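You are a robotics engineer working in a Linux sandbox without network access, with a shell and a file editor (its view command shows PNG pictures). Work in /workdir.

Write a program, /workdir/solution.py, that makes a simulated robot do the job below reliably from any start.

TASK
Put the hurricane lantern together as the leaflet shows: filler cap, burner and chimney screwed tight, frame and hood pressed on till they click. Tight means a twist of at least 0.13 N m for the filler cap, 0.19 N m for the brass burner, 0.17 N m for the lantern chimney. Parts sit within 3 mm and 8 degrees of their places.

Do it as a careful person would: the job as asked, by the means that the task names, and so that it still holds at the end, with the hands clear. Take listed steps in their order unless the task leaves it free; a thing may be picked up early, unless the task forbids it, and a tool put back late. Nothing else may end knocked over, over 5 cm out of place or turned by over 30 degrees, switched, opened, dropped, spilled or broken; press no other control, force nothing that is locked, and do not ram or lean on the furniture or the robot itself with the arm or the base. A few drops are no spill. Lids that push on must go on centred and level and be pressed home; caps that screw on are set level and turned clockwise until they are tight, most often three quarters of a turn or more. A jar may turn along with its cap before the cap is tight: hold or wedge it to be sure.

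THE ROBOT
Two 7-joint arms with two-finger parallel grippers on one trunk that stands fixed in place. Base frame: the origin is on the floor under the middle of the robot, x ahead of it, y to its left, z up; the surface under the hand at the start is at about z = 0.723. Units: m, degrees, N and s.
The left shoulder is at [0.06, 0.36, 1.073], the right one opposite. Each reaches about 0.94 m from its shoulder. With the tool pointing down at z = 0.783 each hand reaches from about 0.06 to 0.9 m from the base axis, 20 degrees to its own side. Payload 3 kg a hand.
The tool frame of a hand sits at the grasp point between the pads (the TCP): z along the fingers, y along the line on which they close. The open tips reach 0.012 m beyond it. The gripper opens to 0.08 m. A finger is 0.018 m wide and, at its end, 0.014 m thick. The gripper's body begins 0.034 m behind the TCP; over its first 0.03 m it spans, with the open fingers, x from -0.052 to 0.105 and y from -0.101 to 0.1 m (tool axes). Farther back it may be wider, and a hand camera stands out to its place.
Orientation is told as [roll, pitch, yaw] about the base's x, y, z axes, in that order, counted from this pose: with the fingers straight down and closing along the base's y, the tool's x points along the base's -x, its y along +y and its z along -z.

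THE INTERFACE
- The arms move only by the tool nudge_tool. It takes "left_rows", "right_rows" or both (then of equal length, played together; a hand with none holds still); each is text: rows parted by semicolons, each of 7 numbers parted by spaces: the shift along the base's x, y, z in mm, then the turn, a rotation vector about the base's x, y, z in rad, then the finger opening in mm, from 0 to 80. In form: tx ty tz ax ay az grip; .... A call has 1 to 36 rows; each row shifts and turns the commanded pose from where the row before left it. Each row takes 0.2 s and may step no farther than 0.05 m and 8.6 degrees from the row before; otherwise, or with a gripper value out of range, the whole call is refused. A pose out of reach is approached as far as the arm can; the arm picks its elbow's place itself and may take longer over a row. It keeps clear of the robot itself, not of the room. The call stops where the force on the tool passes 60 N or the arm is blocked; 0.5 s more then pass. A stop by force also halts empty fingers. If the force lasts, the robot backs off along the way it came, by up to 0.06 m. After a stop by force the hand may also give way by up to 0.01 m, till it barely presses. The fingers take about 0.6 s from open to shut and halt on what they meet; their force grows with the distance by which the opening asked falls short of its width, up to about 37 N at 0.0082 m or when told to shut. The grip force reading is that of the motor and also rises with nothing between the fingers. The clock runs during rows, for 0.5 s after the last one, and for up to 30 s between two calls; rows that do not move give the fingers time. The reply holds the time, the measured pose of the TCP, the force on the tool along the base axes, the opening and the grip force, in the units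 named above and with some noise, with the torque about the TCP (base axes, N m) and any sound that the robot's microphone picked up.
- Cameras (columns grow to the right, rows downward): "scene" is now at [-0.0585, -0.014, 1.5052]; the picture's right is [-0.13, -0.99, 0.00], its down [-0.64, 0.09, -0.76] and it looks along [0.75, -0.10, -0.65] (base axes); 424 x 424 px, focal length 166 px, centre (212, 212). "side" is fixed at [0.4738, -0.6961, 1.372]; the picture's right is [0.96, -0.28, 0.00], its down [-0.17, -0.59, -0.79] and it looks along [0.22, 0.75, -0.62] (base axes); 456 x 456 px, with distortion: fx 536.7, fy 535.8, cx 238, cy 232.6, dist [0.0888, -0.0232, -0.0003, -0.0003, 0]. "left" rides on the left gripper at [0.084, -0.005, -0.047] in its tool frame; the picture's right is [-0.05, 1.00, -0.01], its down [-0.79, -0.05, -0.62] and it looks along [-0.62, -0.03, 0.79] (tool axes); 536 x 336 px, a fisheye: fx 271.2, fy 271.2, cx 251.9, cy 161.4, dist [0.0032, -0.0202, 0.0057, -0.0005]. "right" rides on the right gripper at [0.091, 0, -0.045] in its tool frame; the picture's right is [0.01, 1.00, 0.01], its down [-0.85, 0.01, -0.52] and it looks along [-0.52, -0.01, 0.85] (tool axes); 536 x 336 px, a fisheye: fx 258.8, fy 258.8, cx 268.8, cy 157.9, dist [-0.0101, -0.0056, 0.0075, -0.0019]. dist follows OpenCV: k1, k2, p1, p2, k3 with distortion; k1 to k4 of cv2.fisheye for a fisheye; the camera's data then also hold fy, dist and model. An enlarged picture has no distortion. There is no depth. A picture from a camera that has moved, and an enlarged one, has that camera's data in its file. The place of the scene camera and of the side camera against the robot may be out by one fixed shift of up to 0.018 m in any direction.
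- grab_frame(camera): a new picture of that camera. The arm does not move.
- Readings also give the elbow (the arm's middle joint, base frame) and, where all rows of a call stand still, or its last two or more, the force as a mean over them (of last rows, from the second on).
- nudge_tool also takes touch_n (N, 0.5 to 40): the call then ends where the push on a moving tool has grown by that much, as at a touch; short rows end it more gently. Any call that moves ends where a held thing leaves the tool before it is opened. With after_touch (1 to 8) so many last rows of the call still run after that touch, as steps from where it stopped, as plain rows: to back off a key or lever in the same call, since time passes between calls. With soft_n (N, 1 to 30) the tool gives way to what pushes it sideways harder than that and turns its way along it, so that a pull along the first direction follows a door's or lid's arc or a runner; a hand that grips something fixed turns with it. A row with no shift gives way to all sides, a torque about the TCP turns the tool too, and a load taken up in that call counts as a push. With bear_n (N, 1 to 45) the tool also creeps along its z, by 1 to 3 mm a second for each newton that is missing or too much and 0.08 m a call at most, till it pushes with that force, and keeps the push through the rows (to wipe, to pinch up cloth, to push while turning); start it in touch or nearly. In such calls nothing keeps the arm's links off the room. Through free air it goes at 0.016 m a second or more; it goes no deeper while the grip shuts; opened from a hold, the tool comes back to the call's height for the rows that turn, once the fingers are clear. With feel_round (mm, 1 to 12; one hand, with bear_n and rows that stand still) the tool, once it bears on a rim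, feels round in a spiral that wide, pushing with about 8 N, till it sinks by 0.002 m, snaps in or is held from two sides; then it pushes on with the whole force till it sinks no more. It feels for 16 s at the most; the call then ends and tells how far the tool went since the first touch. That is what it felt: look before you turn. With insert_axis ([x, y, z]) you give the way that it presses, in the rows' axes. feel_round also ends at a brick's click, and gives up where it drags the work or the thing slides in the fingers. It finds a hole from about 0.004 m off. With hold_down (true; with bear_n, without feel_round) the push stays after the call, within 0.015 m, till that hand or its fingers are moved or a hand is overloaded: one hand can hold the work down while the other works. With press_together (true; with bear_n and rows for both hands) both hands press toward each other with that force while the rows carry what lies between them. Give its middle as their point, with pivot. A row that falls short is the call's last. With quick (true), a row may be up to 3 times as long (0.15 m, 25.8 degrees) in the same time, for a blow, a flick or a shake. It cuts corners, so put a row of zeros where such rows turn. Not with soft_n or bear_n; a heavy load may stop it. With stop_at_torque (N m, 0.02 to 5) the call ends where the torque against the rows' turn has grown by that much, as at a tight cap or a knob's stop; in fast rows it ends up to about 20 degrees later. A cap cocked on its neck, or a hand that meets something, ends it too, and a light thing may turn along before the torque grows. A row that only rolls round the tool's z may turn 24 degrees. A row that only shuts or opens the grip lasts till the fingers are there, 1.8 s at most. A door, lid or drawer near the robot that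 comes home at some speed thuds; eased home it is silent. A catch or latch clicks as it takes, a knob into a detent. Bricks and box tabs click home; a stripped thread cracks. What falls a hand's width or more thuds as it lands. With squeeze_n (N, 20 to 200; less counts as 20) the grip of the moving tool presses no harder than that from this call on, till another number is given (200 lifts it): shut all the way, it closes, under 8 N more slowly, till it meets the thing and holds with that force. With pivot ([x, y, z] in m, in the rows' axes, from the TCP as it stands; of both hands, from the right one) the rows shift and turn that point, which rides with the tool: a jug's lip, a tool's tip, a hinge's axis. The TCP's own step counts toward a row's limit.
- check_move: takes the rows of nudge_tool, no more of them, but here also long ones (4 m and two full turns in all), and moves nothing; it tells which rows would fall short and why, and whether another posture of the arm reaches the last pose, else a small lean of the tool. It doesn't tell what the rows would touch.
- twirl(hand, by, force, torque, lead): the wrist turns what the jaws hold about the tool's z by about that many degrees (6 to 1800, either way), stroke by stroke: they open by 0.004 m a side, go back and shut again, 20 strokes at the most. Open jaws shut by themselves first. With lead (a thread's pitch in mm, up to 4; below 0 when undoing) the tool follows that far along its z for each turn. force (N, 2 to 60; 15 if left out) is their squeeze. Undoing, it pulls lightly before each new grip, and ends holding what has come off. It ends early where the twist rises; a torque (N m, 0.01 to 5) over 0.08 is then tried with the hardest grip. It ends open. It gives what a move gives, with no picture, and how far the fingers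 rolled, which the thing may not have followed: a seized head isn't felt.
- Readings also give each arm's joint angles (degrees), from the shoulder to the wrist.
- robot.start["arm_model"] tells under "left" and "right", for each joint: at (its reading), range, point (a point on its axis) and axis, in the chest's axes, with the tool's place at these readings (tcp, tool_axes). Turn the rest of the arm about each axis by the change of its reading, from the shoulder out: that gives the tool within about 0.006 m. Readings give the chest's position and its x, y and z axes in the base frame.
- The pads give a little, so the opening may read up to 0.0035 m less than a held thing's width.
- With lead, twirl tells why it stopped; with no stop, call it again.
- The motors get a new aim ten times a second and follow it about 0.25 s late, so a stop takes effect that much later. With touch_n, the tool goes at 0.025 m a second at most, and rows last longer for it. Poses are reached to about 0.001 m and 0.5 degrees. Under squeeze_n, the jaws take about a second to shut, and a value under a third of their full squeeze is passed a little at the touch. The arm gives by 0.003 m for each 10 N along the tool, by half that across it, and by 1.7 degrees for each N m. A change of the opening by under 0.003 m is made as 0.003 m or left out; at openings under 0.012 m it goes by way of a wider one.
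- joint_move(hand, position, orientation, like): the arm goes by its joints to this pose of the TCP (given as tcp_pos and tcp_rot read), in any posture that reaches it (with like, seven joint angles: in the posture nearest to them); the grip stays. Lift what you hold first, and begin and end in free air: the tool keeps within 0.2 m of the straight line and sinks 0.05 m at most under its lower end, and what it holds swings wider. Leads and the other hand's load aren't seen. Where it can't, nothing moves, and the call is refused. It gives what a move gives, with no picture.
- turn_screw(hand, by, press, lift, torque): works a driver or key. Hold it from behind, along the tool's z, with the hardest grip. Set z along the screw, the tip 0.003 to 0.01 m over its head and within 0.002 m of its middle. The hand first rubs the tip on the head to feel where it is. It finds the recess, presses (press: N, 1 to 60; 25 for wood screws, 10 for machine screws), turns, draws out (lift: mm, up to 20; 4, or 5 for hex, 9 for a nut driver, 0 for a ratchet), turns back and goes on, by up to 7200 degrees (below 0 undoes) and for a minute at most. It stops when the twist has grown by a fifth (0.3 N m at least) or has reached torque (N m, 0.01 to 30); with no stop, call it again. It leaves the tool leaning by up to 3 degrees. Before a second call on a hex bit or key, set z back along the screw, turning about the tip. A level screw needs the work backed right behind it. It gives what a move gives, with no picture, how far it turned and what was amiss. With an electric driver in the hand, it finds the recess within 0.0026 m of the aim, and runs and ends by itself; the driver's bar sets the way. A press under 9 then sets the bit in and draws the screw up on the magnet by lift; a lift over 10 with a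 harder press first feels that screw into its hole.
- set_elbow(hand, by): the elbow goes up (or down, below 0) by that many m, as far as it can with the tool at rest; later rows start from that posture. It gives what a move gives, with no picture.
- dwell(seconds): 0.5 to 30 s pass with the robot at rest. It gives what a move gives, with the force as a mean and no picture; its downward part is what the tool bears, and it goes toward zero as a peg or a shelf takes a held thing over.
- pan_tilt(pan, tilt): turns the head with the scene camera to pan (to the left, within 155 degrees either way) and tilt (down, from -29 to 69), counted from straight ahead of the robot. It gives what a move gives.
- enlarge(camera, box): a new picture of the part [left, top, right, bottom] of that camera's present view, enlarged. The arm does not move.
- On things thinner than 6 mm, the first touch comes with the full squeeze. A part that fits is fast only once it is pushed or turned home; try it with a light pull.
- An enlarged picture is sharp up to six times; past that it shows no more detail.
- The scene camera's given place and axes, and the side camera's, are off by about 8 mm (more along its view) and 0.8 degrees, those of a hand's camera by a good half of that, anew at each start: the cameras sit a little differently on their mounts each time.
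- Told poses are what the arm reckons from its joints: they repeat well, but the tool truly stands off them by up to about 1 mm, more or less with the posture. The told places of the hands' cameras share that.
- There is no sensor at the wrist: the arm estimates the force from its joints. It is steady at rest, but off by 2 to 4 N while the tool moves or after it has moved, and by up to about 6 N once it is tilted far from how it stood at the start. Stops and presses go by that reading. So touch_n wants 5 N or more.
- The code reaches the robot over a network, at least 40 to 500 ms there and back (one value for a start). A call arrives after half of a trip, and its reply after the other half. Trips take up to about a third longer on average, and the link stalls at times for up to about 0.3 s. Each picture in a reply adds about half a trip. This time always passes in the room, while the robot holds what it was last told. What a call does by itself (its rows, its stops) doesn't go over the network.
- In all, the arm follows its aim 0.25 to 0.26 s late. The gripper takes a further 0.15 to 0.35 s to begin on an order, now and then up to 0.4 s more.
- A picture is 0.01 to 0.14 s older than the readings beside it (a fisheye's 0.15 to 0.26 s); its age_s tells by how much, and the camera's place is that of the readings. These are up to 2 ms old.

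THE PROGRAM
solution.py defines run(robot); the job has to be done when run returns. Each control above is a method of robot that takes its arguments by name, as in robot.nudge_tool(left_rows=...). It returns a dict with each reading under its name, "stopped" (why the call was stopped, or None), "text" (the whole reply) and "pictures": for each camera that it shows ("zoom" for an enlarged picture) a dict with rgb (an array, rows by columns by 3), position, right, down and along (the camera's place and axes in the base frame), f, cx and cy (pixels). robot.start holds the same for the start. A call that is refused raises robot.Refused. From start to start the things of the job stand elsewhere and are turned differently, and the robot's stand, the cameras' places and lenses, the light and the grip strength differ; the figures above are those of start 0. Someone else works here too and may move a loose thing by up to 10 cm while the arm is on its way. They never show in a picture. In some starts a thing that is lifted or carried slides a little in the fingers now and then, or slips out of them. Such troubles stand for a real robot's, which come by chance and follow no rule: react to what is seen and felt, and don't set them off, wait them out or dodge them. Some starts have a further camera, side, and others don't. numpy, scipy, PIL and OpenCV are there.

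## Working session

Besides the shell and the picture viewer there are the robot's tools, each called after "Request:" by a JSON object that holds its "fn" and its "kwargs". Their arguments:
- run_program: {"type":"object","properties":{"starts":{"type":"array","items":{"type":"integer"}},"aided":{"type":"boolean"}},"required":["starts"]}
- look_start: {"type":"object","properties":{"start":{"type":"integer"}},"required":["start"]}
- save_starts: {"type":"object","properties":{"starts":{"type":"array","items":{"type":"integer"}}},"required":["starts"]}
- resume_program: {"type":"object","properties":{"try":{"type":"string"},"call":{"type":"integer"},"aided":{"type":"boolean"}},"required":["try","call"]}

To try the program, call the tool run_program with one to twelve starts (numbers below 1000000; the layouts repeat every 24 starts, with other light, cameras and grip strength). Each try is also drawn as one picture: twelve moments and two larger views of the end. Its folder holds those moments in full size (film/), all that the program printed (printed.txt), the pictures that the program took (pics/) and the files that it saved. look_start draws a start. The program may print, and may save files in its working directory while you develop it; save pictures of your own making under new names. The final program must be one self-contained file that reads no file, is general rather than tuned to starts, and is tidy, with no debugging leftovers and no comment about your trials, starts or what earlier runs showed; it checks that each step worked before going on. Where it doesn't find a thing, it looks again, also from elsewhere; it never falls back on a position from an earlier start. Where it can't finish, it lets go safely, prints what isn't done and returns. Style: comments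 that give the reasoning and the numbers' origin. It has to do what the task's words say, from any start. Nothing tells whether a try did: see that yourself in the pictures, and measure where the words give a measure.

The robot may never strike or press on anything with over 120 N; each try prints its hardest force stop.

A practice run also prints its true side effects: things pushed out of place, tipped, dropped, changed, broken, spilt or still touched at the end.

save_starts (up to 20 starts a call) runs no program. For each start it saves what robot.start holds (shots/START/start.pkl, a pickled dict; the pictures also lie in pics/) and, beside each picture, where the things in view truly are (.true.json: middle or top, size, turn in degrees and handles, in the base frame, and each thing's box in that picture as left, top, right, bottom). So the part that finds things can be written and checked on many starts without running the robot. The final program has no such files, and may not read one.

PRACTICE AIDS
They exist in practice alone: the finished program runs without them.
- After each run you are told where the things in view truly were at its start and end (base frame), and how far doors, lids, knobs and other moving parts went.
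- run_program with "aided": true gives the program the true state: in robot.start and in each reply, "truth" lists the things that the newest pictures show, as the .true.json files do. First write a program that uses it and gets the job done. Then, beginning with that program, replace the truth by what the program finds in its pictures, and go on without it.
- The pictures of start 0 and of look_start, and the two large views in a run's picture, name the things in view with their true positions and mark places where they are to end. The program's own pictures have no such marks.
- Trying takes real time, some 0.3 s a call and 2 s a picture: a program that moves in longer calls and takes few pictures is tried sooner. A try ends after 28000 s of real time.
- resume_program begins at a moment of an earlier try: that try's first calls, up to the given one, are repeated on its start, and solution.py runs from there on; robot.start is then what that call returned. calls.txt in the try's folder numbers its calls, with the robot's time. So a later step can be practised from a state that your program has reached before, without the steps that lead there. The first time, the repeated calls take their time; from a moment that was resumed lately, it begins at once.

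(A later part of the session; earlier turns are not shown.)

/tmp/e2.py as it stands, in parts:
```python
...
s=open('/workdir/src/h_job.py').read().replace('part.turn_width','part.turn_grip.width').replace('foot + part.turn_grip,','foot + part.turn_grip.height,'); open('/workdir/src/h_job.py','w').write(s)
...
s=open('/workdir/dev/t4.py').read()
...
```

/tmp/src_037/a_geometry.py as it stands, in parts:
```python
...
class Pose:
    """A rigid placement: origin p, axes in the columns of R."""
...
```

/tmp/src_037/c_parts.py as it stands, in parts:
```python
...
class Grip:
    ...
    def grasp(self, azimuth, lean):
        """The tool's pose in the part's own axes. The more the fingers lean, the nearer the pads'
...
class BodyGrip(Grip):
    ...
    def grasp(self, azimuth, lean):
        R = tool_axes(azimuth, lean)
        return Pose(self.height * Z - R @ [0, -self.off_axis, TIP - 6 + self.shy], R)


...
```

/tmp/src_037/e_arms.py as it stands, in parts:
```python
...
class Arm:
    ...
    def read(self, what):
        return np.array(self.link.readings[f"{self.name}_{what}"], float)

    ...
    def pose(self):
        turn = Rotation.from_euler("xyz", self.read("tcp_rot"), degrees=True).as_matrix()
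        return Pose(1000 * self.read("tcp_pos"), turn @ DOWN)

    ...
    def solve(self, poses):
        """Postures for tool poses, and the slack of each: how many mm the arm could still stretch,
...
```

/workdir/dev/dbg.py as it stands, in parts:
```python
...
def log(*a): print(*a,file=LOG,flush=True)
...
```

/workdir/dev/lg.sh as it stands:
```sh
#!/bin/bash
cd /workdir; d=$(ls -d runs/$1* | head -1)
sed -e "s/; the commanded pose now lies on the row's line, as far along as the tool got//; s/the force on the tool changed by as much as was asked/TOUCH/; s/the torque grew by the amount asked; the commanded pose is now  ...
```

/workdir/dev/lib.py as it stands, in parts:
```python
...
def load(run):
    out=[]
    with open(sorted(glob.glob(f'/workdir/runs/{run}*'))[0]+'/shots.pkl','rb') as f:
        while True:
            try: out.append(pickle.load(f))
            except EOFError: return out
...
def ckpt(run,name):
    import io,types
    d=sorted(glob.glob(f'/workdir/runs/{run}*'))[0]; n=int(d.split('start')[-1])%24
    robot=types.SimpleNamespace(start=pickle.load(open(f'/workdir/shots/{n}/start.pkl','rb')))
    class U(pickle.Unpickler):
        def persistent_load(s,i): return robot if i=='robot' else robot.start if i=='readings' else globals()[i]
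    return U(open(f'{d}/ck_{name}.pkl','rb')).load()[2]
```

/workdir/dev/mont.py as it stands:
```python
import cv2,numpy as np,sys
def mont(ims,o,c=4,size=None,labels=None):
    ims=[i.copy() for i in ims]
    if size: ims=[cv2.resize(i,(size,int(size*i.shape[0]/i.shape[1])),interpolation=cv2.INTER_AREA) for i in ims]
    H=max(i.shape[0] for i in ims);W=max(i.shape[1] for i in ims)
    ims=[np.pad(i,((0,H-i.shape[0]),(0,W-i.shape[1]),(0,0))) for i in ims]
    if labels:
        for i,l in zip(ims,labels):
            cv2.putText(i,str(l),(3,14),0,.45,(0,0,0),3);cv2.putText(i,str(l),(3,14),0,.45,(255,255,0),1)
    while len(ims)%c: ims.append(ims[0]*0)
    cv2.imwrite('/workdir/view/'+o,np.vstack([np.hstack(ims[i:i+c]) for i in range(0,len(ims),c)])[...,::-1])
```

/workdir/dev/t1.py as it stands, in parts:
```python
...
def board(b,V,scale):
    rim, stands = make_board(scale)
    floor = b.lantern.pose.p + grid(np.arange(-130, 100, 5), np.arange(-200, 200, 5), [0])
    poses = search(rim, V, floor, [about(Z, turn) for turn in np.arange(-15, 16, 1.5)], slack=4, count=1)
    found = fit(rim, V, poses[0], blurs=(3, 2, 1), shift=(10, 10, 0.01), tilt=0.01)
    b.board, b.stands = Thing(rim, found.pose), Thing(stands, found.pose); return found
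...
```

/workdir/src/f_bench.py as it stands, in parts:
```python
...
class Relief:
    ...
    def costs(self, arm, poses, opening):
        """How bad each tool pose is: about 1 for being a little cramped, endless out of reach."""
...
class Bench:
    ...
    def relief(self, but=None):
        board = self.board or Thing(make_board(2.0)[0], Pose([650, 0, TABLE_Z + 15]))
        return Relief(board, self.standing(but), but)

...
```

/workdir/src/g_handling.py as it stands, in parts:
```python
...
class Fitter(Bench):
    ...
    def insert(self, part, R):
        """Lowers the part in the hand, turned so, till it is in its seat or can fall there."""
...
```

Request:
{"fn": "run_program", "kwargs": {"starts": [73,86,88,93,94,95,96,97,98,99], "aided": true}}

```text
start 73: the program ran to its end; ended at 1444 s after 681 calls; force stops 0; side effects: none; picture: runs/038_start73/film.png
truly, at the start (base frame, m): lantern tank middle [0.758, 0.114, 0.755], turned 7.0 degrees; wick holder middle [0.906, 0.195, 0.751], turned 102.0 degrees; burner cone middle [0.661, -0.058, 0.756], turned -21.0 degrees; globe plate middle [0.811, 0.291, 0.747], turned -125.0 degrees; glass globe middle [0.79, -0.117, 0.767], turned -166.0 degrees; wire guard middle [0.823, -0.241, 0.755], turned 140.0 degrees; filler cap middle [0.571, 0.005, 0.733], turned -23.0 degrees; brass burner middle [0.73, 0.235, 0.747], turned -84.0 degrees; lantern frame middle [0.664, -0.229, 0.749], turned 119.0 degrees; lantern chimney middle [0.878, 0.15, 0.748], turned -127.0 degrees; lantern hood middle [0.559, -0.091, 0.74], turned 47.0 degrees; teal pile middle [0.796, 0.501, 0.776], turned -92.0 degrees; grey felt board middle [0.753, 0.034, 0.747], turned -93.0 degrees;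 folded baby t-shirt middle [0.803, 0.499, 0.756], turned -92.0 degrees; folded baby t-shirt middle [0.799, 0.501, 0.736], turned -93.0 degrees
truly, at the end (base frame, m): lantern tank middle [0.747, -0.015, 0.755], turned -99.0 degrees; wick holder middle [0.747, -0.016, 0.784], turned 49.0 degrees; burner cone middle [0.747, -0.016, 0.787], turned -28.0 degrees; globe plate middle [0.747, -0.015, 0.792], turned -151.0 degrees; glass globe middle [0.746, -0.015, 0.825], turned -160.0 degrees; wire guard middle [0.746, -0.015, 0.813], turned 149.0 degrees; filler cap middle [0.708, -0.009, 0.771], turned -42.0 degrees; brass burner middle [0.747, -0.015, 0.779], turned -114.0 degrees; lantern frame middle [0.747, -0.015, 0.82], turned 81.0 degrees; lantern chimney middle [0.747, -0.015, 0.885], turned -83.0 degrees; lantern hood middle [0.747, -0.015, 0.907], turned 38.0 degrees; yellow baby t-shirt middle [0.763, -0.442, 0.762], its own corners (two of the hem, then the upper outer ends) [[0.728, -0.46, 0.736], [0.716, -0.396, 0.731], [0.724, -0.38, 0.73], [0.826, -0.495, 0.731]], the middle of its top edge [0.753, -0.406, 0.763], 21% lying open; pink washing basket middle [0.757, -0.437, 0.754], turned -93.0 degrees; teal pile middle [0.796, 0.501, 0.776], turned -92.0 degrees; folded baby t-shirt middle [0.803, 0.499, 0.756], turned -92.0 degrees
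The lantern is together.
calls 681 2575s

start 86: the program ran to its end; ended at 1511 s after 813 calls; force stops 0; side effects: none; picture: runs/038_start86/film.png
truly, at the start (base frame, m): lantern tank middle [0.786, 0.086, 0.745], turned 155.0 degrees; wick holder middle [0.828, 0.436, 0.748], turned 113.0 degrees; burner cone middle [0.786, 0.202, 0.746], turned 133.0 degrees; globe plate middle [0.822, 0.384, 0.737], turned -12.0 degrees; glass globe middle [0.83, -0.048, 0.758], turned 166.0 degrees; wire guard middle [0.799, -0.194, 0.745], turned 138.0 degrees; filler cap middle [0.637, 0.296, 0.728], turned 87.0 degrees; brass burner middle [0.583, 0.082, 0.73], turned -166.0 degrees; lantern frame middle [0.67, -0.18, 0.741], turned -10.0 degrees; lantern chimney middle [0.668, 0.027, 0.738], turned 29.0 degrees; lantern hood middle [0.607, 0.204, 0.733], turned 32.0 degrees; yellow baby t-shirt middle [0.77, -0.366, 0.75], its own corners (two of the hem, then the upper outer ends) [[0.735, -0.385, 0.725], [0.723, -0.321, 0.72], [0.731, -0.305, 0.719], [0.833, -0.419, 0.719]], the middle of its top edge [0.76, -0.33, 0.752], 21% lying open; grey felt board middle [0.76, 0.11, 0.737], turned -93.0 degrees; pink washing basket middle [0.764, -0.361, 0.746], turned -93.0 degrees
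truly, at the end (base frame, m): lantern tank middle [0.757, 0.084, 0.745], turned -77.0 degrees; wick holder middle [0.757, 0.084, 0.776], turned 95.0 degrees; burner cone middle [0.757, 0.084, 0.779], turned 144.0 degrees; globe plate middle [0.757, 0.085, 0.784], turned -33.0 degrees; glass globe middle [0.757, 0.085, 0.82], turned -168.0 degrees; wire guard middle [0.757, 0.084, 0.808], turned -163.0 degrees; filler cap middle [0.716, 0.075, 0.762], turned 176.0 degrees; brass burner middle [0.757, 0.084, 0.77], turned -6.0 degrees; lantern frame middle [0.757, 0.084, 0.815], turned 103.0 degrees; lantern chimney middle [0.757, 0.084, 0.884], turned 158.0 degrees; lantern hood middle [0.757, 0.084, 0.908], turned 30.0 degrees; yellow baby t-shirt middle [0.77, -0.366, 0.75], its own corners (two of the hem, then the upper outer ends) [[0.735, -0.385, 0.725], [0.723, -0.321, 0.72], [0.731, -0.305, 0.719], [0.833, -0.419, 0.719]], the middle of its top edge [0.76, -0.33, 0.752], 21% lying open; pink washing basket middle [0.764, -0.361, 0.746], turned -93.0 degrees
cap: it has been moved
plate: stopped in row 17 (left hand): the held thing left the tool; the commanded pose is now the measured one
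hood: stopped in row 7 (left hand): the held thing left the tool; the commanded pose is now the measured one
The lantern is together.
calls 813 2761s

start 88: the program ran to its end; ended at 1644 s after 830 calls; force stops 0; side effects: none; picture: runs/038_start88/film.png
truly, at the start (base frame, m): lantern tank middle [0.779, 0.105, 0.742], turned -18.0 degrees; wick holder middle [0.823, 0.456, 0.745], turned 159.0 degrees; burner cone middle [0.636, 0.014, 0.743], turned 125.0 degrees; globe plate middle [0.76, 0.4, 0.734], turned -3.0 degrees; glass globe middle [0.816, -0.013, 0.755], turned -170.0 degrees; wire guard middle [0.854, -0.137, 0.742], turned -129.0 degrees; filler cap middle [0.584, 0.266, 0.725], turned -37.0 degrees; brass burner middle [0.684, 0.259, 0.733], turned 133.0 degrees; lantern frame middle [0.688, -0.154, 0.736], turned 62.0 degrees; lantern chimney middle [0.855, 0.234, 0.734], turned 165.0 degrees; lantern hood middle [0.595, 0.174, 0.732], turned -105.0 degrees; grey felt board middle [0.743, 0.117, 0.734], turned -83.0 degrees; yellow baby t-shirt middle [0.828, -0.352, 0.746], its own corners (two of the hem, then the upper outer ends) [[0.797, -0.375, 0.721], [0.774, -0.314, 0.716], [0.78, -0.297, 0.715], [0.899, -0.394, 0.715]], the middle of its top edge [0.813, -0.318, 0.748], 21% lying open; pink washing basket middle [0.822, -0.347, 0.739], turned -83.0 degrees
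truly, at the end (base frame, m): lantern tank middle [0.721, 0.097, 0.742], turned -82.0 degrees; wick holder middle [0.721, 0.097, 0.773], turned 136.0 degrees; burner cone middle [0.72, 0.097, 0.777], turned 163.0 degrees; globe plate middle [0.72, 0.098, 0.782], turned -25.0 degrees; glass globe middle [0.72, 0.097, 0.818], turned -174.0 degrees; wire guard middle [0.72, 0.098, 0.805], turned -145.0 degrees; filler cap middle [0.678, 0.091, 0.759], turned -98.0 degrees; brass burner middle [0.721, 0.097, 0.767], turned 169.0 degrees; lantern frame middle [0.721, 0.094, 0.816], turned 98.0 degrees; lantern chimney middle [0.855, 0.234, 0.734], turned 165.0 degrees; lantern hood middle [0.595, 0.174, 0.732], turned -105.0 degrees; teal pile middle [0.711, 0.585, 0.76], turned -83.0 degrees; folded baby t-shirt middle [0.718, 0.584, 0.74], turned -83.0 degrees; folded baby t-shirt middle [0.713, 0.585, 0.72], turned -84.0 degrees
cone: it is not where it was seen
frame: stopped in row 8 (right hand): the held thing left the tool; the commanded pose is now the measured one
frame: it does not click
frame: it does not click
frame: it is not where it was seen
frame: it is not where it was seen
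frame: it is not where it was seen
Not put on: frame, chimney, hood
calls 830 2563s

start 93: the program ran to its end; ended at 1292 s after 670 calls; force stops 0; side effects: none; picture: runs/038_start93/film.png
truly, at the start (base frame, m): lantern tank middle [0.773, 0.053, 0.748], turned -82.0 degrees; wick holder middle [0.87, 0.123, 0.751], turned 166.0 degrees; burner cone middle [0.789, 0.162, 0.749], turned 67.0 degrees; globe plate middle [0.798, 0.294, 0.741], turned 48.0 degrees; glass globe middle [0.841, -0.099, 0.761], turned 41.0 degrees; wire guard middle [0.828, -0.247, 0.749], turned 29.0 degrees; filler cap middle [0.56, -0.166, 0.726], turned 61.0 degrees; brass burner middle [0.655, 0.022, 0.74], turned 75.0 degrees; lantern frame middle [0.695, -0.263, 0.742], turned 141.0 degrees; lantern chimney middle [0.669, -0.04, 0.741], turned 98.0 degrees; lantern hood middle [0.569, 0.134, 0.733], turned -116.0 degrees
truly, at the end (base frame, m): lantern tank middle [0.727, 0.053, 0.748], turned -93.0 degrees; wick holder middle [0.727, 0.053, 0.777], turned -167.0 degrees; burner cone middle [0.726, 0.053, 0.781], turned 21.0 degrees; globe plate middle [0.726, 0.053, 0.785], turned 33.0 degrees; glass globe middle [0.726, 0.053, 0.819], turned 52.0 degrees; wire guard middle [0.726, 0.052, 0.807], turned 111.0 degrees; filler cap middle [0.687, 0.055, 0.764], turned -81.0 degrees; brass burner middle [0.727, 0.053, 0.772], turned -115.0 degrees; lantern frame middle [0.727, 0.053, 0.814], turned 87.0 degrees; lantern chimney middle [0.727, 0.053, 0.879], turned 161.0 degrees; lantern hood middle [0.727, 0.053, 0.902], turned -104.0 degrees; teal pile middle [0.762, 0.497, 0.769], turned -89.0 degrees; yellow baby t-shirt middle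 [0.785, -0.447, 0.755], its own corners (two of the hem, then the upper outer ends) [[0.751, -0.467, 0.729], [0.735, -0.404, 0.724], [0.742, -0.388, 0.724], [0.851, -0.496, 0.724]], the middle of its top edge [0.773, -0.411, 0.756], 21% lying open; folded baby t-shirt middle [0.769, 0.495, 0.749], turned -88.0 degrees; pink washing basket middle [0.779, -0.442, 0.747], turned -89.0 degrees; folded baby t-shirt middle [0.764, 0.497, 0.729], turned -90.0 degrees
guard: stopped in row 10 (right hand): the held thing left the tool; the commanded pose is now the measured one
The lantern is together.
calls 670 2401s

start 94: the program ran to its end; ended at 1407 s after 704 calls; force stops 0; side effects: none; picture: runs/038_start94/film.png
truly, at the start (base frame, m): lantern tank middle [0.808, 0.155, 0.759], turned 84.0 degrees; wick holder middle [0.768, 0.294, 0.762], turned 149.0 degrees; burner cone middle [0.585, 0.438, 0.757], turned -19.0 degrees; globe plate middle [0.785, 0.411, 0.752], turned -141.0 degrees; glass globe middle [0.778, 0.006, 0.772], turned -137.0 degrees; wire guard middle [0.814, -0.148, 0.759], turned 145.0 degrees; filler cap middle [0.621, 0.244, 0.743], turned -73.0 degrees; brass burner middle [0.704, 0.314, 0.751], turned -116.0 degrees; lantern frame middle [0.679, -0.101, 0.755], turned -64.0 degrees; lantern chimney middle [0.664, 0.055, 0.752], turned 88.0 degrees; lantern hood middle [0.528, 0.224, 0.744], turned 130.0 degrees; yellow baby t-shirt middle [0.795, -0.323, 0.766], its own corners (two of the hem, then the upper outer ends) [[0.762, -0.344, 0.741], [0.744, -0.281, 0.736], [0.751, -0.265, 0.735], [0.862, -0.371, 0.735]], the middle of its top edge [0.782, -0.287, 0.768], 21% lying open; pink washing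 basket middle [0.789, -0.318, 0.76], turned -88.0 degrees; grey felt board middle [0.747, 0.151, 0.752], turned -88.0 degrees
truly, at the end (base frame, m): lantern tank middle [0.668, 0.157, 0.759], turned -84.0 degrees; wick holder middle [0.668, 0.157, 0.788], turned 108.0 degrees; burner cone middle [0.667, 0.157, 0.791], turned -24.0 degrees; globe plate middle [0.668, 0.157, 0.796], turned -172.0 degrees; glass globe middle [0.668, 0.157, 0.83], turned -132.0 degrees; wire guard middle [0.668, 0.157, 0.818], turned -151.0 degrees; filler cap middle [0.628, 0.153, 0.775], turned 37.0 degrees; brass burner middle [0.668, 0.157, 0.783], turned 98.0 degrees; lantern frame middle [0.668, 0.157, 0.824], turned 96.0 degrees; lantern chimney middle [0.668, 0.157, 0.889], turned -96.0 degrees; lantern hood middle [0.668, 0.157, 0.911], turned 121.0 degrees; teal pile middle [0.754, 0.62, 0.78], turned -88.0 degrees; yellow baby t-shirt middle [0.795, -0.323, 0.766], its own corners (two of the hem, then the upper outer ends) [[0.762, -0.344, 0.741], [0.744, -0.281, 0.736], [0.751, -0.265, 0.735], [0.862, -0.371, 0.735]], the middle of its top edge [0.782, -0.287, 0.768], 21% lying open; pink washing basket middle [0.789, -0.318, 0.76], turned -88.0 degrees; folded baby t-shirt middle [0.761, 0.618, 0.76], turned -87.0 degrees
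burner: it has been moved
burner: stopped in row 6 (left hand): the held thing left the tool; the commanded pose is now the measured one
The lantern is together.
calls 704 2352s

start 95: the program ran to its end; ended at 1149 s after 630 calls; force stops 0; side effects: none; picture: runs/038_start95/film.png
truly, at the start (base frame, m): lantern tank middle [0.763, 0.169, 0.742], turned 101.0 degrees; wick holder middle [0.561, 0.457, 0.745], turned 172.0 degrees; burner cone middle [0.697, 0.287, 0.743], turned 81.0 degrees; globe plate middle [0.746, 0.468, 0.734], turned 5.0 degrees; glass globe middle [0.823, 0.066, 0.755], turned 173.0 degrees; wire guard middle [0.844, -0.101, 0.742], turned -109.0 degrees; filler cap middle [0.677, 0.383, 0.725], turned -11.0 degrees; brass burner middle [0.557, 0.273, 0.73], turned 102.0 degrees; lantern frame middle [0.679, -0.015, 0.738], turned -165.0 degrees; lantern chimney middle [0.63, 0.109, 0.734], turned -68.0 degrees; lantern hood middle [0.555, 0.121, 0.725], turned 26.0 degrees
truly, at the end (base frame, m): lantern tank middle [0.724, 0.144, 0.742], turned -71.0 degrees; wick holder middle [0.724, 0.144, 0.773], turned 145.0 degrees; burner cone middle [0.725, 0.143, 0.777], turned 54.0 degrees; globe plate middle [0.725, 0.144, 0.782], turned -22.0 degrees; glass globe middle [0.725, 0.144, 0.818], turned 174.0 degrees; wire guard middle [0.725, 0.143, 0.805], turned -67.0 degrees; filler cap middle [0.684, 0.13, 0.759], turned 120.0 degrees; brass burner middle [0.724, 0.144, 0.768], turned -136.0 degrees; lantern frame middle [0.724, 0.144, 0.812], turned 109.0 degrees; lantern chimney middle [0.724, 0.144, 0.883], turned -154.0 degrees; lantern hood middle [0.724, 0.144, 0.907], turned 46.0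 degrees; teal pile middle [0.7, 0.653, 0.761], turned -84.0 degrees; folded baby t-shirt middle [0.707, 0.652, 0.74], turned -84.0 degrees
burner: stopped in row 9 (left hand): the held thing left the tool; the commanded pose is now the measured one
globe: it has been moved
The lantern is together.
calls 630 1933s

start 96: the program ran to its end; ended at 1355 s after 750 calls; force stops 0; side effects: none; picture: runs/038_start96/film.png
truly, at the start (base frame, m): lantern tank middle [0.787, -0.013, 0.752], turned 20.0 degrees; wick holder middle [0.911, 0.139, 0.755], turned -23.0 degrees; burner cone middle [0.774, 0.088, 0.753], turned -47.0 degrees; globe plate middle [0.838, 0.209, 0.745], turned 110.0 degrees; glass globe middle [0.828, -0.172, 0.765], turned -132.0 degrees; wire guard middle [0.811, -0.286, 0.752], turned -138.0 degrees; filler cap middle [0.613, 0.128, 0.73], turned -158.0 degrees; brass burner middle [0.699, 0.157, 0.744], turned 106.0 degrees; lantern frame middle [0.657, -0.251, 0.748], turned -167.0 degrees; lantern chimney middle [0.668, -0.115, 0.745], turned -79.0 degrees; lantern hood middle [0.538, -0.065, 0.737], turned 80.0 degrees; grey felt board middle [0.77, -0.047, 0.745], turned -95.0 degrees; teal pile middle [0.806, 0.44, 0.773], turned -94.0 degrees; yellow baby t-shirt middle [0.747, -0.502, 0.759], its own corners (two of the hem, then the upper outer ends) [[0.711, -0.519, 0.733], [0.701, -0.454, 0.728], [0.71, -0.439, 0.728], [0.808, -0.556, 0.728]], the middle of its top edge [0.738, -0.465, 0.76], 21% lying open; pink washing basket middle [0.741, -0.496, 0.752], turned -94.0 degrees
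truly, at the end (base frame, m): lantern tank middle [0.732, -0.039, 0.752], turned -95.0 degrees; wick holder middle [0.732, -0.039, 0.781], turned -73.0 degrees; burner cone middle [0.732, -0.039, 0.785], turned -65.0 degrees; globe plate middle [0.732, -0.039, 0.789], turned 59.0 degrees; glass globe middle [0.731, -0.039, 0.823], turned -123.0 degrees; wire guard middle [0.732, -0.039, 0.811], turned -124.0 degrees; filler cap middle [0.692, -0.036, 0.768], turned -167.0 degrees; brass burner middle [0.732, -0.039, 0.776], turned -100.0 degrees; lantern frame middle [0.732, -0.039, 0.818], turned 85.0 degrees; lantern chimney middle [0.732, -0.039, 0.883], turned -53.0 degrees; lantern hood middle [0.732, -0.039, 0.906], turned 75.0 degrees; yellow baby t-shirt middle [0.747, -0.502, 0.759], its own corners (two of the hem, then the upper outer ends) [[0.711, -0.519, 0.733], [0.701, -0.454, 0.728], [0.71, -0.439, 0.728], [0.808, -0.556, 0.728]], the middle of its top edge [0.738, -0.465, 0.76], 21% lying open; pink washing basket middle [0.741, -0.496, 0.752], turned -94.0 degrees; teal pile middle [0.806, 0.44, 0.773], turned -94.0 degrees; folded baby t-shirt middle [0.812, 0.438, 0.753], turned -93.0 degrees
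tank: stopped in row 4 (left hand): the held thing left the tool; the commanded pose is now the measured one
The lantern is together.
calls 750 2683s

start 97: the program ran to its end; ended at 1471 s after 662 calls; force stops 0; side effects: none; picture: runs/038_start97/film.png
truly, at the start (base frame, m): lantern tank middle [0.758, 0.114, 0.755], turned 7.0 degrees; wick holder middle [0.906, 0.195, 0.751], turned 102.0 degrees; burner cone middle [0.661, -0.058, 0.756], turned -21.0 degrees; globe plate middle [0.811, 0.291, 0.747], turned -125.0 degrees; glass globe middle [0.79, -0.117, 0.767], turned -166.0 degrees; wire guard middle [0.823, -0.241, 0.755], turned 140.0 degrees; filler cap middle [0.571, 0.005, 0.733], turned -23.0 degrees; brass burner middle [0.73, 0.235, 0.747], turned -84.0 degrees; lantern frame middle [0.665, -0.227, 0.749], turned 117.0 degrees; lantern chimney middle [0.878, 0.15, 0.748], turned -127.0 degrees; lantern hood middle [0.559, -0.091, 0.74], turned 47.0 degrees; grey felt board middle [0.753, 0.034, 0.747], turned -93.0 degrees; yellow baby t-shirt middle [0.763, -0.442, 0.762], its own corners (two of the hem, then the upper outer ends) [[0.728, -0.46, 0.736], [0.716, -0.396, 0.731], [0.724, -0.38, 0.73], [0.826, -0.495, 0.731]], the middle of its top edge [0.753, -0.406, 0.763], 21% lying open; teal pile middle [0.796, 0.501, 0.776], turned -92.0 degrees; pink washing basket middle [0.757, -0.437, 0.754], turned -93.0 degrees; folded baby t-shirt middle [0.803, 0.499, 0.756], turned -92.0 degrees
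truly, at the end (base frame, m): lantern tank middle [0.753, -0.024, 0.755], turned -93.0 degrees; wick holder middle [0.753, -0.024, 0.784], turned 55.0 degrees; burner cone middle [0.752, -0.024, 0.787], turned -17.0 degrees; globe plate middle [0.752, -0.024, 0.792], turned -130.0 degrees; glass globe middle [0.752, -0.024, 0.825], turned -150.0 degrees; wire guard middle [0.752, -0.024, 0.813], turned 160.0 degrees; filler cap middle [0.713, -0.022, 0.771], turned -36.0 degrees; brass burner middle [0.753, -0.024, 0.779], turned -122.0 degrees; lantern frame middle [0.753, -0.024, 0.82], turned 87.0 degrees; lantern chimney middle [0.753, -0.024, 0.885], turned -76.0 degrees; lantern hood middle [0.753, -0.024, 0.907], turned 44.0 degrees; yellow baby t-shirt middle [0.763, -0.442, 0.762], its own corners (two of the hem, then the upper outer ends) [[0.728, -0.46, 0.736], [0.716, -0.396, 0.731], [0.724, -0.38, 0.73], [0.826, -0.495, 0.731]], the middle of its top edge [0.753, -0.406, 0.763], 21% lying open; pink washing basket middle [0.757, -0.437, 0.754], turned -93.0 degrees; teal pile middle [0.796, 0.501, 0.776], turned -92.0 degrees; folded baby t-shirt middle [0.803, 0.499, 0.756], turned -92.0 degrees
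The lantern is together.
calls 662 2533s

start 98: the program ran to its end; ended at 1266 s after 630 calls; force stops 0; side effects: none; picture: runs/038_start98/film.png
truly, at the start (base frame, m): lantern tank middle [0.779, -0.033, 0.755], turned -110.0 degrees; wick holder middle [0.908, 0.241, 0.758], turned 54.0 degrees; burner cone middle [0.644, -0.147, 0.756], turned 4.0 degrees; globe plate middle [0.835, 0.27, 0.747], turned -9.0 degrees; glass globe middle [0.838, -0.178, 0.768], turned 140.0 degrees; wire guard middle [0.827, -0.293, 0.755], turned -90.0 degrees; filler cap middle [0.766, 0.165, 0.738], turned -120.0 degrees; brass burner middle [0.652, 0.209, 0.746], turned -114.0 degrees; lantern frame middle [0.689, -0.232, 0.75], turned 27.0 degrees; lantern chimney middle [0.733, 0.303, 0.747], turned 0.0 degrees; lantern hood middle [0.604, 0.077, 0.742], turned 138.0 degrees; teal pile middle [0.816, 0.46, 0.773], turned -93.0 degrees; folded baby t-shirt middle [0.823, 0.458, 0.753], turned -92.0 degrees; grey felt board middle [0.771, -0.007, 0.747], turned -93.0 degrees; yellow baby t-shirt middle [0.779, -0.483, 0.76], its own corners (two of the hem, then the upper outer ends) [[0.745, -0.501, 0.734], [0.732, -0.437, 0.729], [0.741, -0.421, 0.728], [0.842, -0.536, 0.728]], the middle of its top edge [0.77, -0.446, 0.761], 21% lying open; folded baby t-shirt middle [0.818, 0.46, 0.733], turned -93.0 degrees
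truly, at the end (base frame, m): lantern tank middle [0.683, -0.027, 0.755], turned -106.0 degrees; wick holder middle [0.683, -0.027, 0.786], turned 22.0 degrees; burner cone middle [0.683, -0.027, 0.79], turned -11.0 degrees; globe plate middle [0.683, -0.028, 0.795], turned -72.0 degrees; glass globe middle [0.682, -0.027, 0.831], turned 135.0 degrees; wire guard middle [0.683, -0.028, 0.818], turned -89.0 degrees; filler cap middle [0.642, -0.015, 0.772], turned 55.0 degrees; brass burner middle [0.683, -0.027, 0.78], turned -84.0 degrees; lantern frame middle [0.683, -0.027, 0.825], turned 74.0 degrees; lantern chimney middle [0.683, -0.027, 0.895], turned 26.0 degrees; lantern hood middle [0.683, -0.027, 0.919], turned 169.0 degrees; yellow baby t-shirt middle [0.779, -0.483, 0.76], its own corners (two of the hem, then the upper outer ends) [[0.745, -0.501, 0.734], [0.732, -0.437, 0.729], [0.741, -0.421, 0.728], [0.842, -0.536, 0.728]], the middle of its top edge [0.77, -0.446, 0.761], 21% lying open; pink washing basket middle [0.774, -0.477, 0.756], turned -93.0 degrees; teal pile middle [0.816, 0.46, 0.773], turned -93.0 degrees
The lantern is together.
calls 630 2126s

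start 99: the program ran to its end; ended at 1298 s after 670 calls; force stops 0; side effects: none; picture: runs/038_start99/film.png
truly, at the start (base frame, m): lantern tank middle [0.778, 0.093, 0.758], turned -98.0 degrees; wick holder middle [0.678, 0.332, 0.761], turned -114.0 degrees; burner cone middle [0.642, 0.004, 0.759], turned 168.0 degrees; globe plate middle [0.794, 0.364, 0.751], turned 35.0 degrees; glass globe middle [0.752, -0.059, 0.771], turned 23.0 degrees; wire guard middle [0.92, -0.184, 0.756], turned 163.0 degrees; filler cap middle [0.558, 0.276, 0.736], turned -31.0 degrees; brass burner middle [0.56, 0.14, 0.744], turned 103.0 degrees; lantern frame middle [0.733, -0.186, 0.754], turned -75.0 degrees; lantern chimney middle [0.744, 0.19, 0.751], turned -111.0 degrees; lantern hood middle [0.646, 0.271, 0.749], turned -166.0 degrees; teal pile middle [0.74, 0.571, 0.779], turned -86.0 degrees; folded baby t-shirt middle [0.747, 0.569, 0.759], turned -85.0 degrees; folded baby t-shirt middle [0.743, 0.571, 0.739], turned -87.0 degrees; grey felt board middle [0.755, 0.101, 0.751], turned -88.0 degrees
truly, at the end (base frame, m): lantern tank middle [0.719, 0.069, 0.758], turned -84.0 degrees; wick holder middle [0.719, 0.069, 0.787], turned -108.0 degrees; burner cone middle [0.719, 0.069, 0.791], turned -174.0 degrees; globe plate middle [0.719, 0.068, 0.795], turned 24.0 degrees; glass globe middle [0.719, 0.068, 0.83], turned 29.0 degrees; wire guard middle [0.991, -0.19, 0.752], turned 164.0 degrees; filler cap middle [0.679, 0.065, 0.774], turned 64.0 degrees; brass burner middle [0.719, 0.069, 0.782], turned -118.0 degrees; lantern frame middle [0.733, -0.186, 0.754], turned -75.0 degrees; lantern chimney middle [0.744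, 0.19, 0.751], turned -111.0 degrees; lantern hood middle [0.645, 0.271, 0.749], turned -166.0 degrees; teal pile middle [0.74, 0.571, 0.779], turned -86.0 degrees; folded baby t-shirt middle [0.747, 0.569, 0.759], turned -85.0 degrees; folded baby t-shirt middle [0.743, 0.571, 0.739], turned -87.0 degrees; yellow baby t-shirt middle [0.815, -0.37, 0.765], its own corners (two of the hem, then the upper outer ends) [[0.782, -0.392, 0.739], [0.763, -0.33, 0.734], [0.769, -0.313, 0.733], [0.883, -0.415, 0.733]], the middle of its top edge [0.801, -0.335, 0.766], 21% lying open
cone: it is not where it was seen
plate: stopped in row 6 (left hand): the held thing left the tool; the commanded pose is now the measured one
guard: it has been moved
guard: no hand can get at it
guard: no hand can get at it
guard: no hand can get at it
guard: no hand can get at it
guard: no hand can get at it
Not put on: guard, frame, chimney, hood
calls 670 1917s
```

```bash
cd /workdir; dev/lg.sh 038_start88 | awk '/CHECKPOINT frame/{f=1} f' | grep -v "^ fit.*?\| travel \|fit locate\|fit survey\|fit inspect g" | sed 's/ t[0-9]*\/[0-9.]*//' | cut -c1-175 | head -90
```

```text
CHECKPOINT frame call 544
 fit measure_lantern tank [719.8 99.6 716.3] d [0.6 -1.8 1.3] tilt 0.0 yaw -82.2 sup 0.52 err[-1.2 0.6 -0.7] t0
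>> locate frame (1694s)
 #550 raise_elbow {by: 0.2} r [689.3 39.4 957.8] [0. -9.8 59.9] F[-1.3 -1. 0.7] Mz0.03 w79.4 [right hand out of reach, approached as far as the arm can: row 1]
>> pick frame (1702s)
<< plan right lean 60 cost 1.6 w38 from tilt 73 T:frame [687, -155, 736] y62 t73 z[685, 788]
 fit pick frame [634.4 -124.3 717.6] d [-0.5 0.9 0.5] tilt 73.2 yaw 61.6 sup 0.74 err[-1.7 2. 25.6] t73
 #557 pick r [740.3 -183.8 801.5] [3.7 13.2 -27.5] F[-1.2 -1.9 0.7] Mz0.13 w53.4 
 #558 pick r [740.3 -183.9 759.5] [3.7 13.2 -27.5] F[-1.5 0.8 -1.2] Mz0.17 w53.4 
 #559 pick r [740.3 -183.9 759.6] [3.7 13.2 -27.5] F[-1.2 0.9 -1.2] Mz0.15 w38.8 
 #560 pick r [740. -183.7 779.4] [3.7 13.1 -27.5] F[-1.6 0.8 -2.3] Mz0.14 w38.8 
 fit check_hold frame [633.8 -123.7 737.4] d [-0.6 0. 0.2] tilt 73.1 yaw 61.7 sup 0.69 err[-1.3 1.8 26.7] t73
 fit check_hold frame [633.8 -123.7 737.4] d [-0.6 0. 3.2] tilt 73.2 yaw 61.7 sup 0.68 err[-1.3 1.8 26.7] t73
 fit check_hold frame [633.8 -123.7 737.4] d [-0.6 0. 6.2] tilt 73.2 yaw 61.7 sup 0.68 err[-1.3 1.8 26.7] t73
 fit check_hold frame [634.5 -124.2 734.] d [0.1 -0.5 5.8] tilt 72.6 yaw 61.1 sup 0.39 err[-0.5 1.7 26.1] t73
 fit check_hold frame [633.8 -123.7 737.4] d [-0. 0. -0.] tilt 73.1 yaw 61.7 sup 0.68 err[-1.3 1.8 26.7] t73
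>> insert frame (1720s)
!! TROUBLE insert row 8: the held thing left the tool; the commanded pose is now the measured one T:frame [686, -71, 737] y62 t75 z[688, 787]
>> let_go (1724s)
 #563 ease r [731. -76.4 870.4] [-5.8 -17.1 -23.] F[-2.2 0.8 0.5] Mz0.13 w8.0 
 #564 let_go r [731. -76.3 900.5] [-5.8 -17.1 -23.] F[-0.1 -0.8 -1.6] Mz0.0 w8.0 
>> survey (1727s)
>> inspect guard (1758s)
 fit measure_lantern tank [720. 99.4 716.1] d [0.3 -1.5 1.7] tilt 0.0 yaw -82.3 sup 0.54 err[-1. 0.4 -0.9] t0
<< inspect guard high home off [-1.1 2.3 -0.3] tilt 0.2 T:tank [721, 99, 742] y-82 t0 z[717, 766] | T:guard [720, 101, 805] y-145 t0 z[779, 831]
>> find_parts (1768s)
<< find_parts frame 2 | chimney 2 t0/0 | hood 1 t0/0
>> inspect frame (1773s)
 fit measure_lantern tank [719.8 99.4 715.5] d [0.5 -1.4 1.] tilt 0.0 yaw -82.2 sup 0.56 err[-1.2 0.4 -1.5] t0
 fit inspect frame [713.9 97.4 749.6] d [-6. -2. 0.5] tilt 2.8 yaw -79.3 sup 0.09 err[32.8 168.8 61.5] t74
 fit inspect frame [717.2 95.3 756.2] d [-2.6 -4.1 2.1] tilt 1.6 yaw -83.5 sup 0.08 err[34.8 167.9 68.7] t74
 fit inspect frame [721.4 95.5 753.9] d [1.5 -3.9 -7.2] tilt 2.5 yaw -83.1 sup 0.07 err[38. 170.2 64.6] t74
<< inspect frame high missing off [-89. -142.1 -29.] tilt 74.1 T:tank [721, 99, 742] y-82 t0 z[717, 766] | T:frame [684, -72, 737] y62 t74 z[687, 786]
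>> locate frame (1785s)
>> pick frame (1794s)
<< plan right lean 60 cost 1.6 w38 from tilt 74 T:frame [684, -72, 737] y62 t74 z[687, 786]
 fit pick frame [631.1 -42.1 718.8] d [-0.9 0.9 0.7] tilt 73.9 yaw 61.9 sup 0.74 err[-1.5 1.7 26.1] t74
 #601 pick r [738.5 -102.1 800.1] [2. 14.1 -27.9] F[-0.6 -0.9 -1.6] Mz0.15 w53.0 
 #602 pick r [739.1 -101.6 758.2] [2. 14.1 -27.9] F[-2.2 1.1 -0.4] Mz0.1 w53.0 
 #603 pick r [739. -101.6 758.1] [1.9 14.1 -27.9] F[-2.1 1.1 -0.3] Mz0.1 w39.0 
 #604 pick r [738.4 -101.5 777.7] [1.9 14.1 -27.9] F[-0.6 -1.3 -2.1] Mz0.03 w39.0 
 fit check_hold frame [630.4 -41.9 738.4] d [-0.2 -0. -0.] tilt 73.8 yaw 61.8 sup 0.70 err[-1.2 2. 25.8] t74
 fit check_hold frame [630.4 -41.9 738.4] d [-0.2 -0. 3.] tilt 73.8 yaw 61.8 sup 0.70 err[-1.2 2. 25.8] t74
 fit check_hold frame [630.4 -41.9 738.4] d [-0.2 -0. 6.] tilt 73.8 yaw 61.8 sup 0.70 err[-1.2 2. 25.8] t74
 fit check_hold frame [631.6 -44.4 725.1] d [1. -2.6 -4.3] tilt 69.3 yaw 64.3 sup 0.25 err[-0.6 1.7 11.4] t74
 fit check_hold frame [630.4 -41.9 738.4] d [-0. -0. -0.] tilt 73.8 yaw 61.8 sup 0.70 err[-1.3 1.9 25.8] t74
>> insert frame (1810s)
 fit check_hold frame [719.3 99. 775.2] d [-0.1 0. 0.4] tilt 0.2 yaw 97.7 sup 0.69 err[-0.8 0.8 -2.] t0
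 fit check_hold frame [719.3 99. 775.2] d [-0.1 0. 3.4] tilt 0.2 yaw 97.7 sup 0.69 err[-0.8 0.8 -2.] t0
 fit check_hold frame [719.8 98.8 767.9] d [0.5 -0.2 -0.9] tilt 0.6 yaw 97.8 sup 0.33 err[-0.8 0.7 -9.2] t0
 fit check_hold frame [719.8 98.8 767.9] d [0.5 -0.1 2.1] tilt 0.6 yaw 97.8 sup 0.33 err[-0.8 0.7 -9.2] t0
 fit check_hold frame [719.3 99. 775.2] d [-0. 0. 0.] tilt 0.2 yaw 97.7 sup 0.69 err[-0.8 0.8 -2.] t0
 #609 lower r [716.9 98.3 895.5] [0.6 -59.7 7.4] F[0.2 -1.6 -2.8] Mz0.15 w39.0 
 #610 lower r [717.2 98.5 883.2] [0.7 -59.7 7.3] F[2.4 -2.5 -2.9] Mz0.16 w39.0 ["row 10: TOUCH"]
 #611 ease r [717.2 98.4 883.4] [0.8 -59.7 7.2] F[1.7 -2.6 -2.1] Mz0.14 w53.0 
 #612 release r [717.5 98.4 907.9] [0.7 -59.7 7.3] F[2.6 -1.2 -2.5] Mz0.15 w53.0 
>> press_home frame (1848s)
 fit measure_lantern tank [720.7 97.8 717.5] d [0.2 -0.3 0.8] tilt 0.0 yaw -81.8 sup 0.47 err[-0.3 -1.2 0.5] t0
 #619 press_home l [721.1 98.4 893.8] [0. 0.2 8.2] F[0.9 1.1 0.8] Mz0.06 w19.6 
 #620 press_home l [720.5 98.1 890.9] [0. 0.2 8.1] F[1.5 -0.3 1.4] Mz-0.1 w19.5 ["row 5: TOUCH"]
 #621 press l [720.2 98.1 890.7] [0. 0. 8.2] F[1.2 -0.5 9.7] Mz-0.08 w19.5 
 #622 press l [720. 97.8 890.6] [0. -0.1 8.2] F[1.7 1.1 12.9] Mz-0.1 w19.7 
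 #623 press l [719.9 97.9 890.6] [0. -0.2 8.2] F[0.6 0.6 19.4] Mz-0.1 w19.6 
 #624 press l [719.5 98. 890.6] [-0.1 -0.5 8.2] F[2.9 0.1 26.6] Mz-0.11 w19.5 
 #625 press l [719.5 97.9 890.5] [0. -0.8 8.2] F[2.2 1.2 36.5] Mz-0.13 w19.6 
 #626 press l [719.4 97.8 890.2] [-0.1 -0.9 8.2] F[3.2 0.4 42.1] Mz-0.13 w19.5 
 #627 press l [719.3 97.9 890.2] [-0.1 -1.2 8.2] F[2.9 -0.5 51.3] Mz-0.14 w19.5 
 #628 press_home l [720.9 98. 908.9] [0. 0.1 8.2] F[1.6 0.5 0.8] Mz-0.17 w19.6 
!! TROUBLE press_home it does not click T:frame [722, 96, 816] y98 t3 z[751, 881]
>> let_go (1951s)
 #629 ease l [720.9 98. 908.8] [0. 0.1 8.2] F[1.7 0.3 0.5] Mz-0.15 w27.6 
 #630 let_go l [721.8 98. 939.] [0. 0.1 8.2] F[0.9 0.5 0.3] Mz-0.13 w27.6 
>> survey (1953s)
 #647 raise_elbow {by: 0.2} r [450.7 -420.5 1013.] [-0.2 0. -0.4] F[-0.9 0.1 0.2] Mz0.08 w53.0 [right hand out of reach, approached as far as the arm can: row 1]
>> inspect guard (1989s)
 fit measure_lantern tank [719.8 99.4 716.] d [0.4 -0.9 -0.1] tilt 0.0 yaw -82.2 sup 0.49 err[-1.2 0.4 -1.] t0
<< inspect guard high home off [-0.6 1.2 -0.] tilt 0.1 T:tank [721, 99, 742] y-82 t0 z[717, 766] | T:guard [720, 100, 805] y-145 t0 z[779, 831]
>> find_parts (1998s)
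<< find_parts frame 1 | chimney 1 t0/0 | hood 1 t0/0
>> inspect frame (2050s)
 fit measure_lantern tank [720.9 97.1 716.4] d [0.3 -0.2 0.4] tilt 0.0 yaw -81.7 sup 0.42 err[-0.1 -1.9 -0.6] t0
 fit inspect frame [721.8 95.9 751.6] d [0.9 -1.2 1.6] tilt 1.6 yaw -82.9 sup 0.27 err[0.6 -1.5 -0.8] t3
 fit inspect frame [721.3 96.6 753.7] d [0.3 -0.5 -1.2] tilt 2.9 yaw -82.3 sup 0.54 err[0.9 -2. 0.2] t3
 fit inspect frame [721.2 96.6 753.8] d [0.3 -0.5 -8.2] tilt 2.9 yaw -82.3 sup 0.54 err[0.9 -2. 0.2] t3
<< inspect frame high askew off [0.3 -0.5 3.8] tilt 2.9 T:tank [721, 99, 742] y-82 t0 z[717, 766] | T:frame [722, 96, 816] y98 t3 z[751, 881]
>> locate frame (2063s)
>> pick frame (2077s)
<< plan left lean 0 cost 0.2 w38 from tilt 3 T:frame [722, 96, 816] y98 t3 z[751, 881]
 fit pick frame [720.5 98. 755.] d [0.1 0.5 0.4] tilt 3.1 yaw -82.1 sup 0.59 err[0.1 -0.9 1.2] t3
 #677 pick l [724. 91.7 898.7] [2.7 1.1 8.1] F[1.1 0.6 1.4] Mz0.12 w52.6 
```

```bash
cd /workdir/dev && cat > t17.py <<'E'
from lib import *
for d in sorted(glob.glob('/workdir/runs/03[678]_*')):
    run=d.split('/')[-1]; S=load(run); L=open(d+'/log.txt').read()
    def off(part,tag,n):
        A=[s['truth'] for s in S if s['part']==part and s['tag'].startswith(tag)]
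        return '%2d %2d'%tuple(np.round(1000*(np.array(A[0][n]['centre'])-A[0]['tank']['centre']))[:2]) if A else '-'
    m=[(re.findall(r'<< inspect %s high home off \[(.*?)\]'%p,L) or ['0 0'])[0].split()[:2] for p in('cone','plate','globe','guard')]
    k=len([s for s in S if s['part']=='frame' and s['tag'].startswith('lower')])
    print(run[1:3],run[9:],'| cone',off('plate','check_hold','cone'),'plate',off('globe','check_hold','plate'),'globe',off('guard','check_hold','globe'),'>',off('frame','check_hold/lower','globe'),'| meas',*[','.join(x) for x in m],'| goes',k)
E
python3 t17.py
```

```text
36 72 | cone  1  0 plate  1  0 globe  1  1 >  1  0 | meas 0.2,0.1 -0.1,-0.3 -0.1,0.3 0.9,-1.4 | goes 1
36 74 | cone  1 -1 plate -1  0 globe -1  0 > -1  0 | meas 1.1,-0.6 -1.5,0.7 -1.6,0.3 -0.7,0. | goes 1
36 76 | cone  1  0 plate  1  0 globe  1  0 >  1  0 | meas 1.1,-0.2 1.,0.1 1.9,0.8 1.3,0.4 | goes 1
36 77 | cone  1  0 plate  0  1 globe  0  1 > -1  1 | meas 0.6,-0.4 -0.5,0.9 0.5,1.5 -0.5,1.1 | goes 1
36 78 | cone  0  0 plate -1 -1 globe -1  1 >  1 -1 | meas 0.2,-0.5 -0.6,-0.5 0.1,0.9 1.6,-0.6 | goes 1
36 81 | cone  1  0 plate -1  0 globe -1  1 > -1  1 | meas 1.,-0. -1.5,-0.2 -0.9,0.9 -0.6,0.3 | goes 1
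36 82 | cone  1  0 plate -1  1 globe  0  2 >  0  1 | meas 1.2,-0.5 -1.,0.4 -0.1,1.1 -0.1,0.6 | goes 1
36 83 | cone  1  1 plate  0 -1 globe  0 -1 >  0  0 | meas 0.5,0.3 -0.,-0.8 0.,-0.8 0.6,-0.6 | goes 1
36 85 | cone  0  0 plate  0  0 globe  0 -1 >  0  0 | meas -0.5,-0.2 -1.2,0.2 -0.9,-0.4 -0.5,0.4 | goes 1
36 92 | cone  0  1 plate -1 -1 globe  0 -1 >  1  0 | meas 0.3,0.7 -0.8,-0.7 0.2,-0.4 0.6,0.1 | goes 1
37 73 | cone - plate - globe - > - | meas 0,0 0,0 0,0 0,0 | goes 0
37 75 | cone  0  0 plate  0 -2 globe  0 -2 > -2  0 | meas 0.8,0. -0.5,-1.3 0.4,-1.2 -1.4,0.3 | goes 14
37 79 | cone  0 -1 plate -1  1 globe  2 -2 >  2 -1 | meas 0.8,-0.8 -1.1,1.5 2.8,-1.3 2.2,-1. | goes 2
37 80 | cone  1  0 plate  0  0 globe  0  1 >  1 -1 | meas 0.6,-0. -0.5,0. 0.7,0.9 1.5,-0.6 | goes 1
37 84 | cone  1  1 plate -2 -1 globe -2 -1 >  0  0 | meas 1.2,0.6 -1.9,-0.4 -1.1,-0.8 0.1,-0.4 | goes 1
37 86 | cone - plate - globe - > - | meas 0,0 0,0 0,0 0,0 | goes 0
37 87 | cone  0 -1 plate -1 -1 globe  1 -2 >  1 -1 | meas 0.3,-0.1 -0.8,-0.4 2.,-1.6 0.9,-1. | goes 1
37 88 | cone  0  0 plate -1  0 globe - > - | meas 0.1,0. -0.6,0.1 0,0 0,0 | goes 0
37 89 | cone  1 -1 plate  0 -1 globe  0 -1 >  0 -1 | meas 0.8,-0.8 0.2,-0.8 0.7,-1.1 1.,-1.1 | goes 1
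37 91 | cone  0  0 plate -1 -1 globe -1  0 > -2 -1 | meas 0.9,-0.1 -1.1,-0.9 -0.4,0.2 -0.9,-0.6 | goes 26
38 73 | cone  1  0 plate  0  0 globe  0  0 >  0  0 | meas 0.9,0.1 -0.3,0. 0.3,0. 0.,0.5 | goes 1
38 86 | cone  0  0 plate  0 -1 globe -1  1 >  0  1 | meas 0.7,0.2 0.2,-1. 0.4,0.9 -0.1,0.5 | goes 1
38 88 | cone  1  1 plate -1  1 globe -1  0 > -2  2 | meas 0.4,0.9 -1.3,1.3 -1.1,0.4 -1.1,2. | goes 2
38 93 | cone  0  0 plate -2  0 globe -1  1 > -1  1 | meas 0.8,0. -1.3,-0. 0.7,0.8 -0.4,0.2 | goes 1
38 94 | cone  0  0 plate  0  0 globe -1  1 > -1  0 | meas 0.4,-0.2 -0.6,0.7 -0.3,1.4 0.2,1.2 | goes 1
38 95 | cone  0  0 plate  0  0 globe -1  0 > -1  0 | meas 0.9,0.2 0.,0.9 -0.5,0.3 -0.3,0.4 | goes 1
38 96 | cone  0  0 plate  0  0 globe -2  1 >  1  2 | meas 0.4,-0.6 0.2,-0.4 -1.7,0.6 0.9,1.1 | goes 1
38 97 | cone  1  0 plate -1 -2 globe  1 -1 >  1 -2 | meas 0.8,0.2 -0.6,-1.1 0.8,-0.8 0.6,-0.8 | goes 1
38 98 | cone  0  0 plate  0  1 globe -1  1 > -2  0 | meas 0.2,-0.6 -0.5,1.1 -0.8,1.1 -0.4,0.6 | goes 1
38 99 | cone  1  0 plate  0  0 globe - > - | meas 0.9,0.1 -1.,0.1 0.2,-1.3 0,0 | goes 0
```

```bash
cd /workdir/dev && ./lg.sh 038_start99 | awk '/CHECKPOINT guard/{f=1} f' | grep "plan\|TROUBLE\|fit locate\|<< find" | cut -c1-170 | head -8; cat > /tmp/a.py <<'E'
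import sys; sys.path.insert(0,'/workdir/dev')
from lib import *
j=ckpt('038_start99','guard'); g=j.loose[0]; arm=j.arms[1]
print(j.board.pose.p,g.pose.p,arm.shoulder,np.linalg.norm(arm.zero_tool.p-arm.pivots[4]))
for x in(970,980,991):
  g.pose=Pose([x,-190,g.pose.p[2]-4]); grip=g.grips[0]
  ways=list(itertools.product(g.azimuths,grip.leans)); tools=[g.pose@grip.grasp(*w) for w in ways]
  s=arm.solve(tools)[1]; c=j.relief(g).costs(arm,tools,grip.opening)
  print(x,[(int(ways[k][0]),ways[k][1],int(s[k]),round(float(c[k]),1)) for k in np.argsort(-s)[:6]])
E
python3 /tmp/a.py
```

```text
 fit locate guard [917.1 -184.8 731.5] d [0.5 -0.5 -1.5] tilt 6.4 sup 0.65 err[-0.3 -0.7 0.3] t7
 fit locate guard [917.1 -184.8 731.5] d [0. 0. -0.] tilt 6.4 sup 0.65 err[-0.3 -0.7 0.3] t7
<< plan right lean 50 cost 1.9 w3 from tilt 6 T:guard [920, -184, 756] y163 t7 z[727, 786]
!! TROUBLE pick it has been moved T:guard [991, -190, 752] y164 t0 z[728, 776]
<< find_parts guard 2 t2/0 | frame 1 t75/75 | chimney 1 t0/0 | hood 1 t0/0
 fit locate guard [990.5 -190. 727.3] d [0.6 -0.8 -0.] tilt 0.2 sup 0.63 err[-0.5 0.1 -0.8] t0
 fit locate guard [990.5 -190. 727.3] d [0.7 -0.1 -0.] tilt 0.2 sup 0.63 err[-0.5 0.1 -0.8] t0
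 fit locate guard [990.5 -189.9 727.4] d [-0. 0.1 0.] tilt 0.0 sup 0.62 err[-0.5 0.1 -0.6] t0
[753.02 100.69 734.7 ] [ 916.56 -184.3   733.02] [  60.  -360.  1072.9] 224.9411034026464
970 [(150, -60, -11, inf), (45, 72, -12, inf), (165, -72, -12, inf), (30, 72, -13, inf), (45, 50, -13, inf), (30, 50, -17, inf)]
980 [(45, 72, -20, inf), (165, -60, -20, inf), (45, 60, -21, inf), (30, 72, -22, inf), (150, -60, -23, inf), (30, 85, -23, inf)]
991 [(45, 60, -31, inf), (165, -72, -31, inf), (150, -60, -34, inf), (30, 72, -34, inf), (45, 50, -36, inf), (30, 50, -37, inf)]
```

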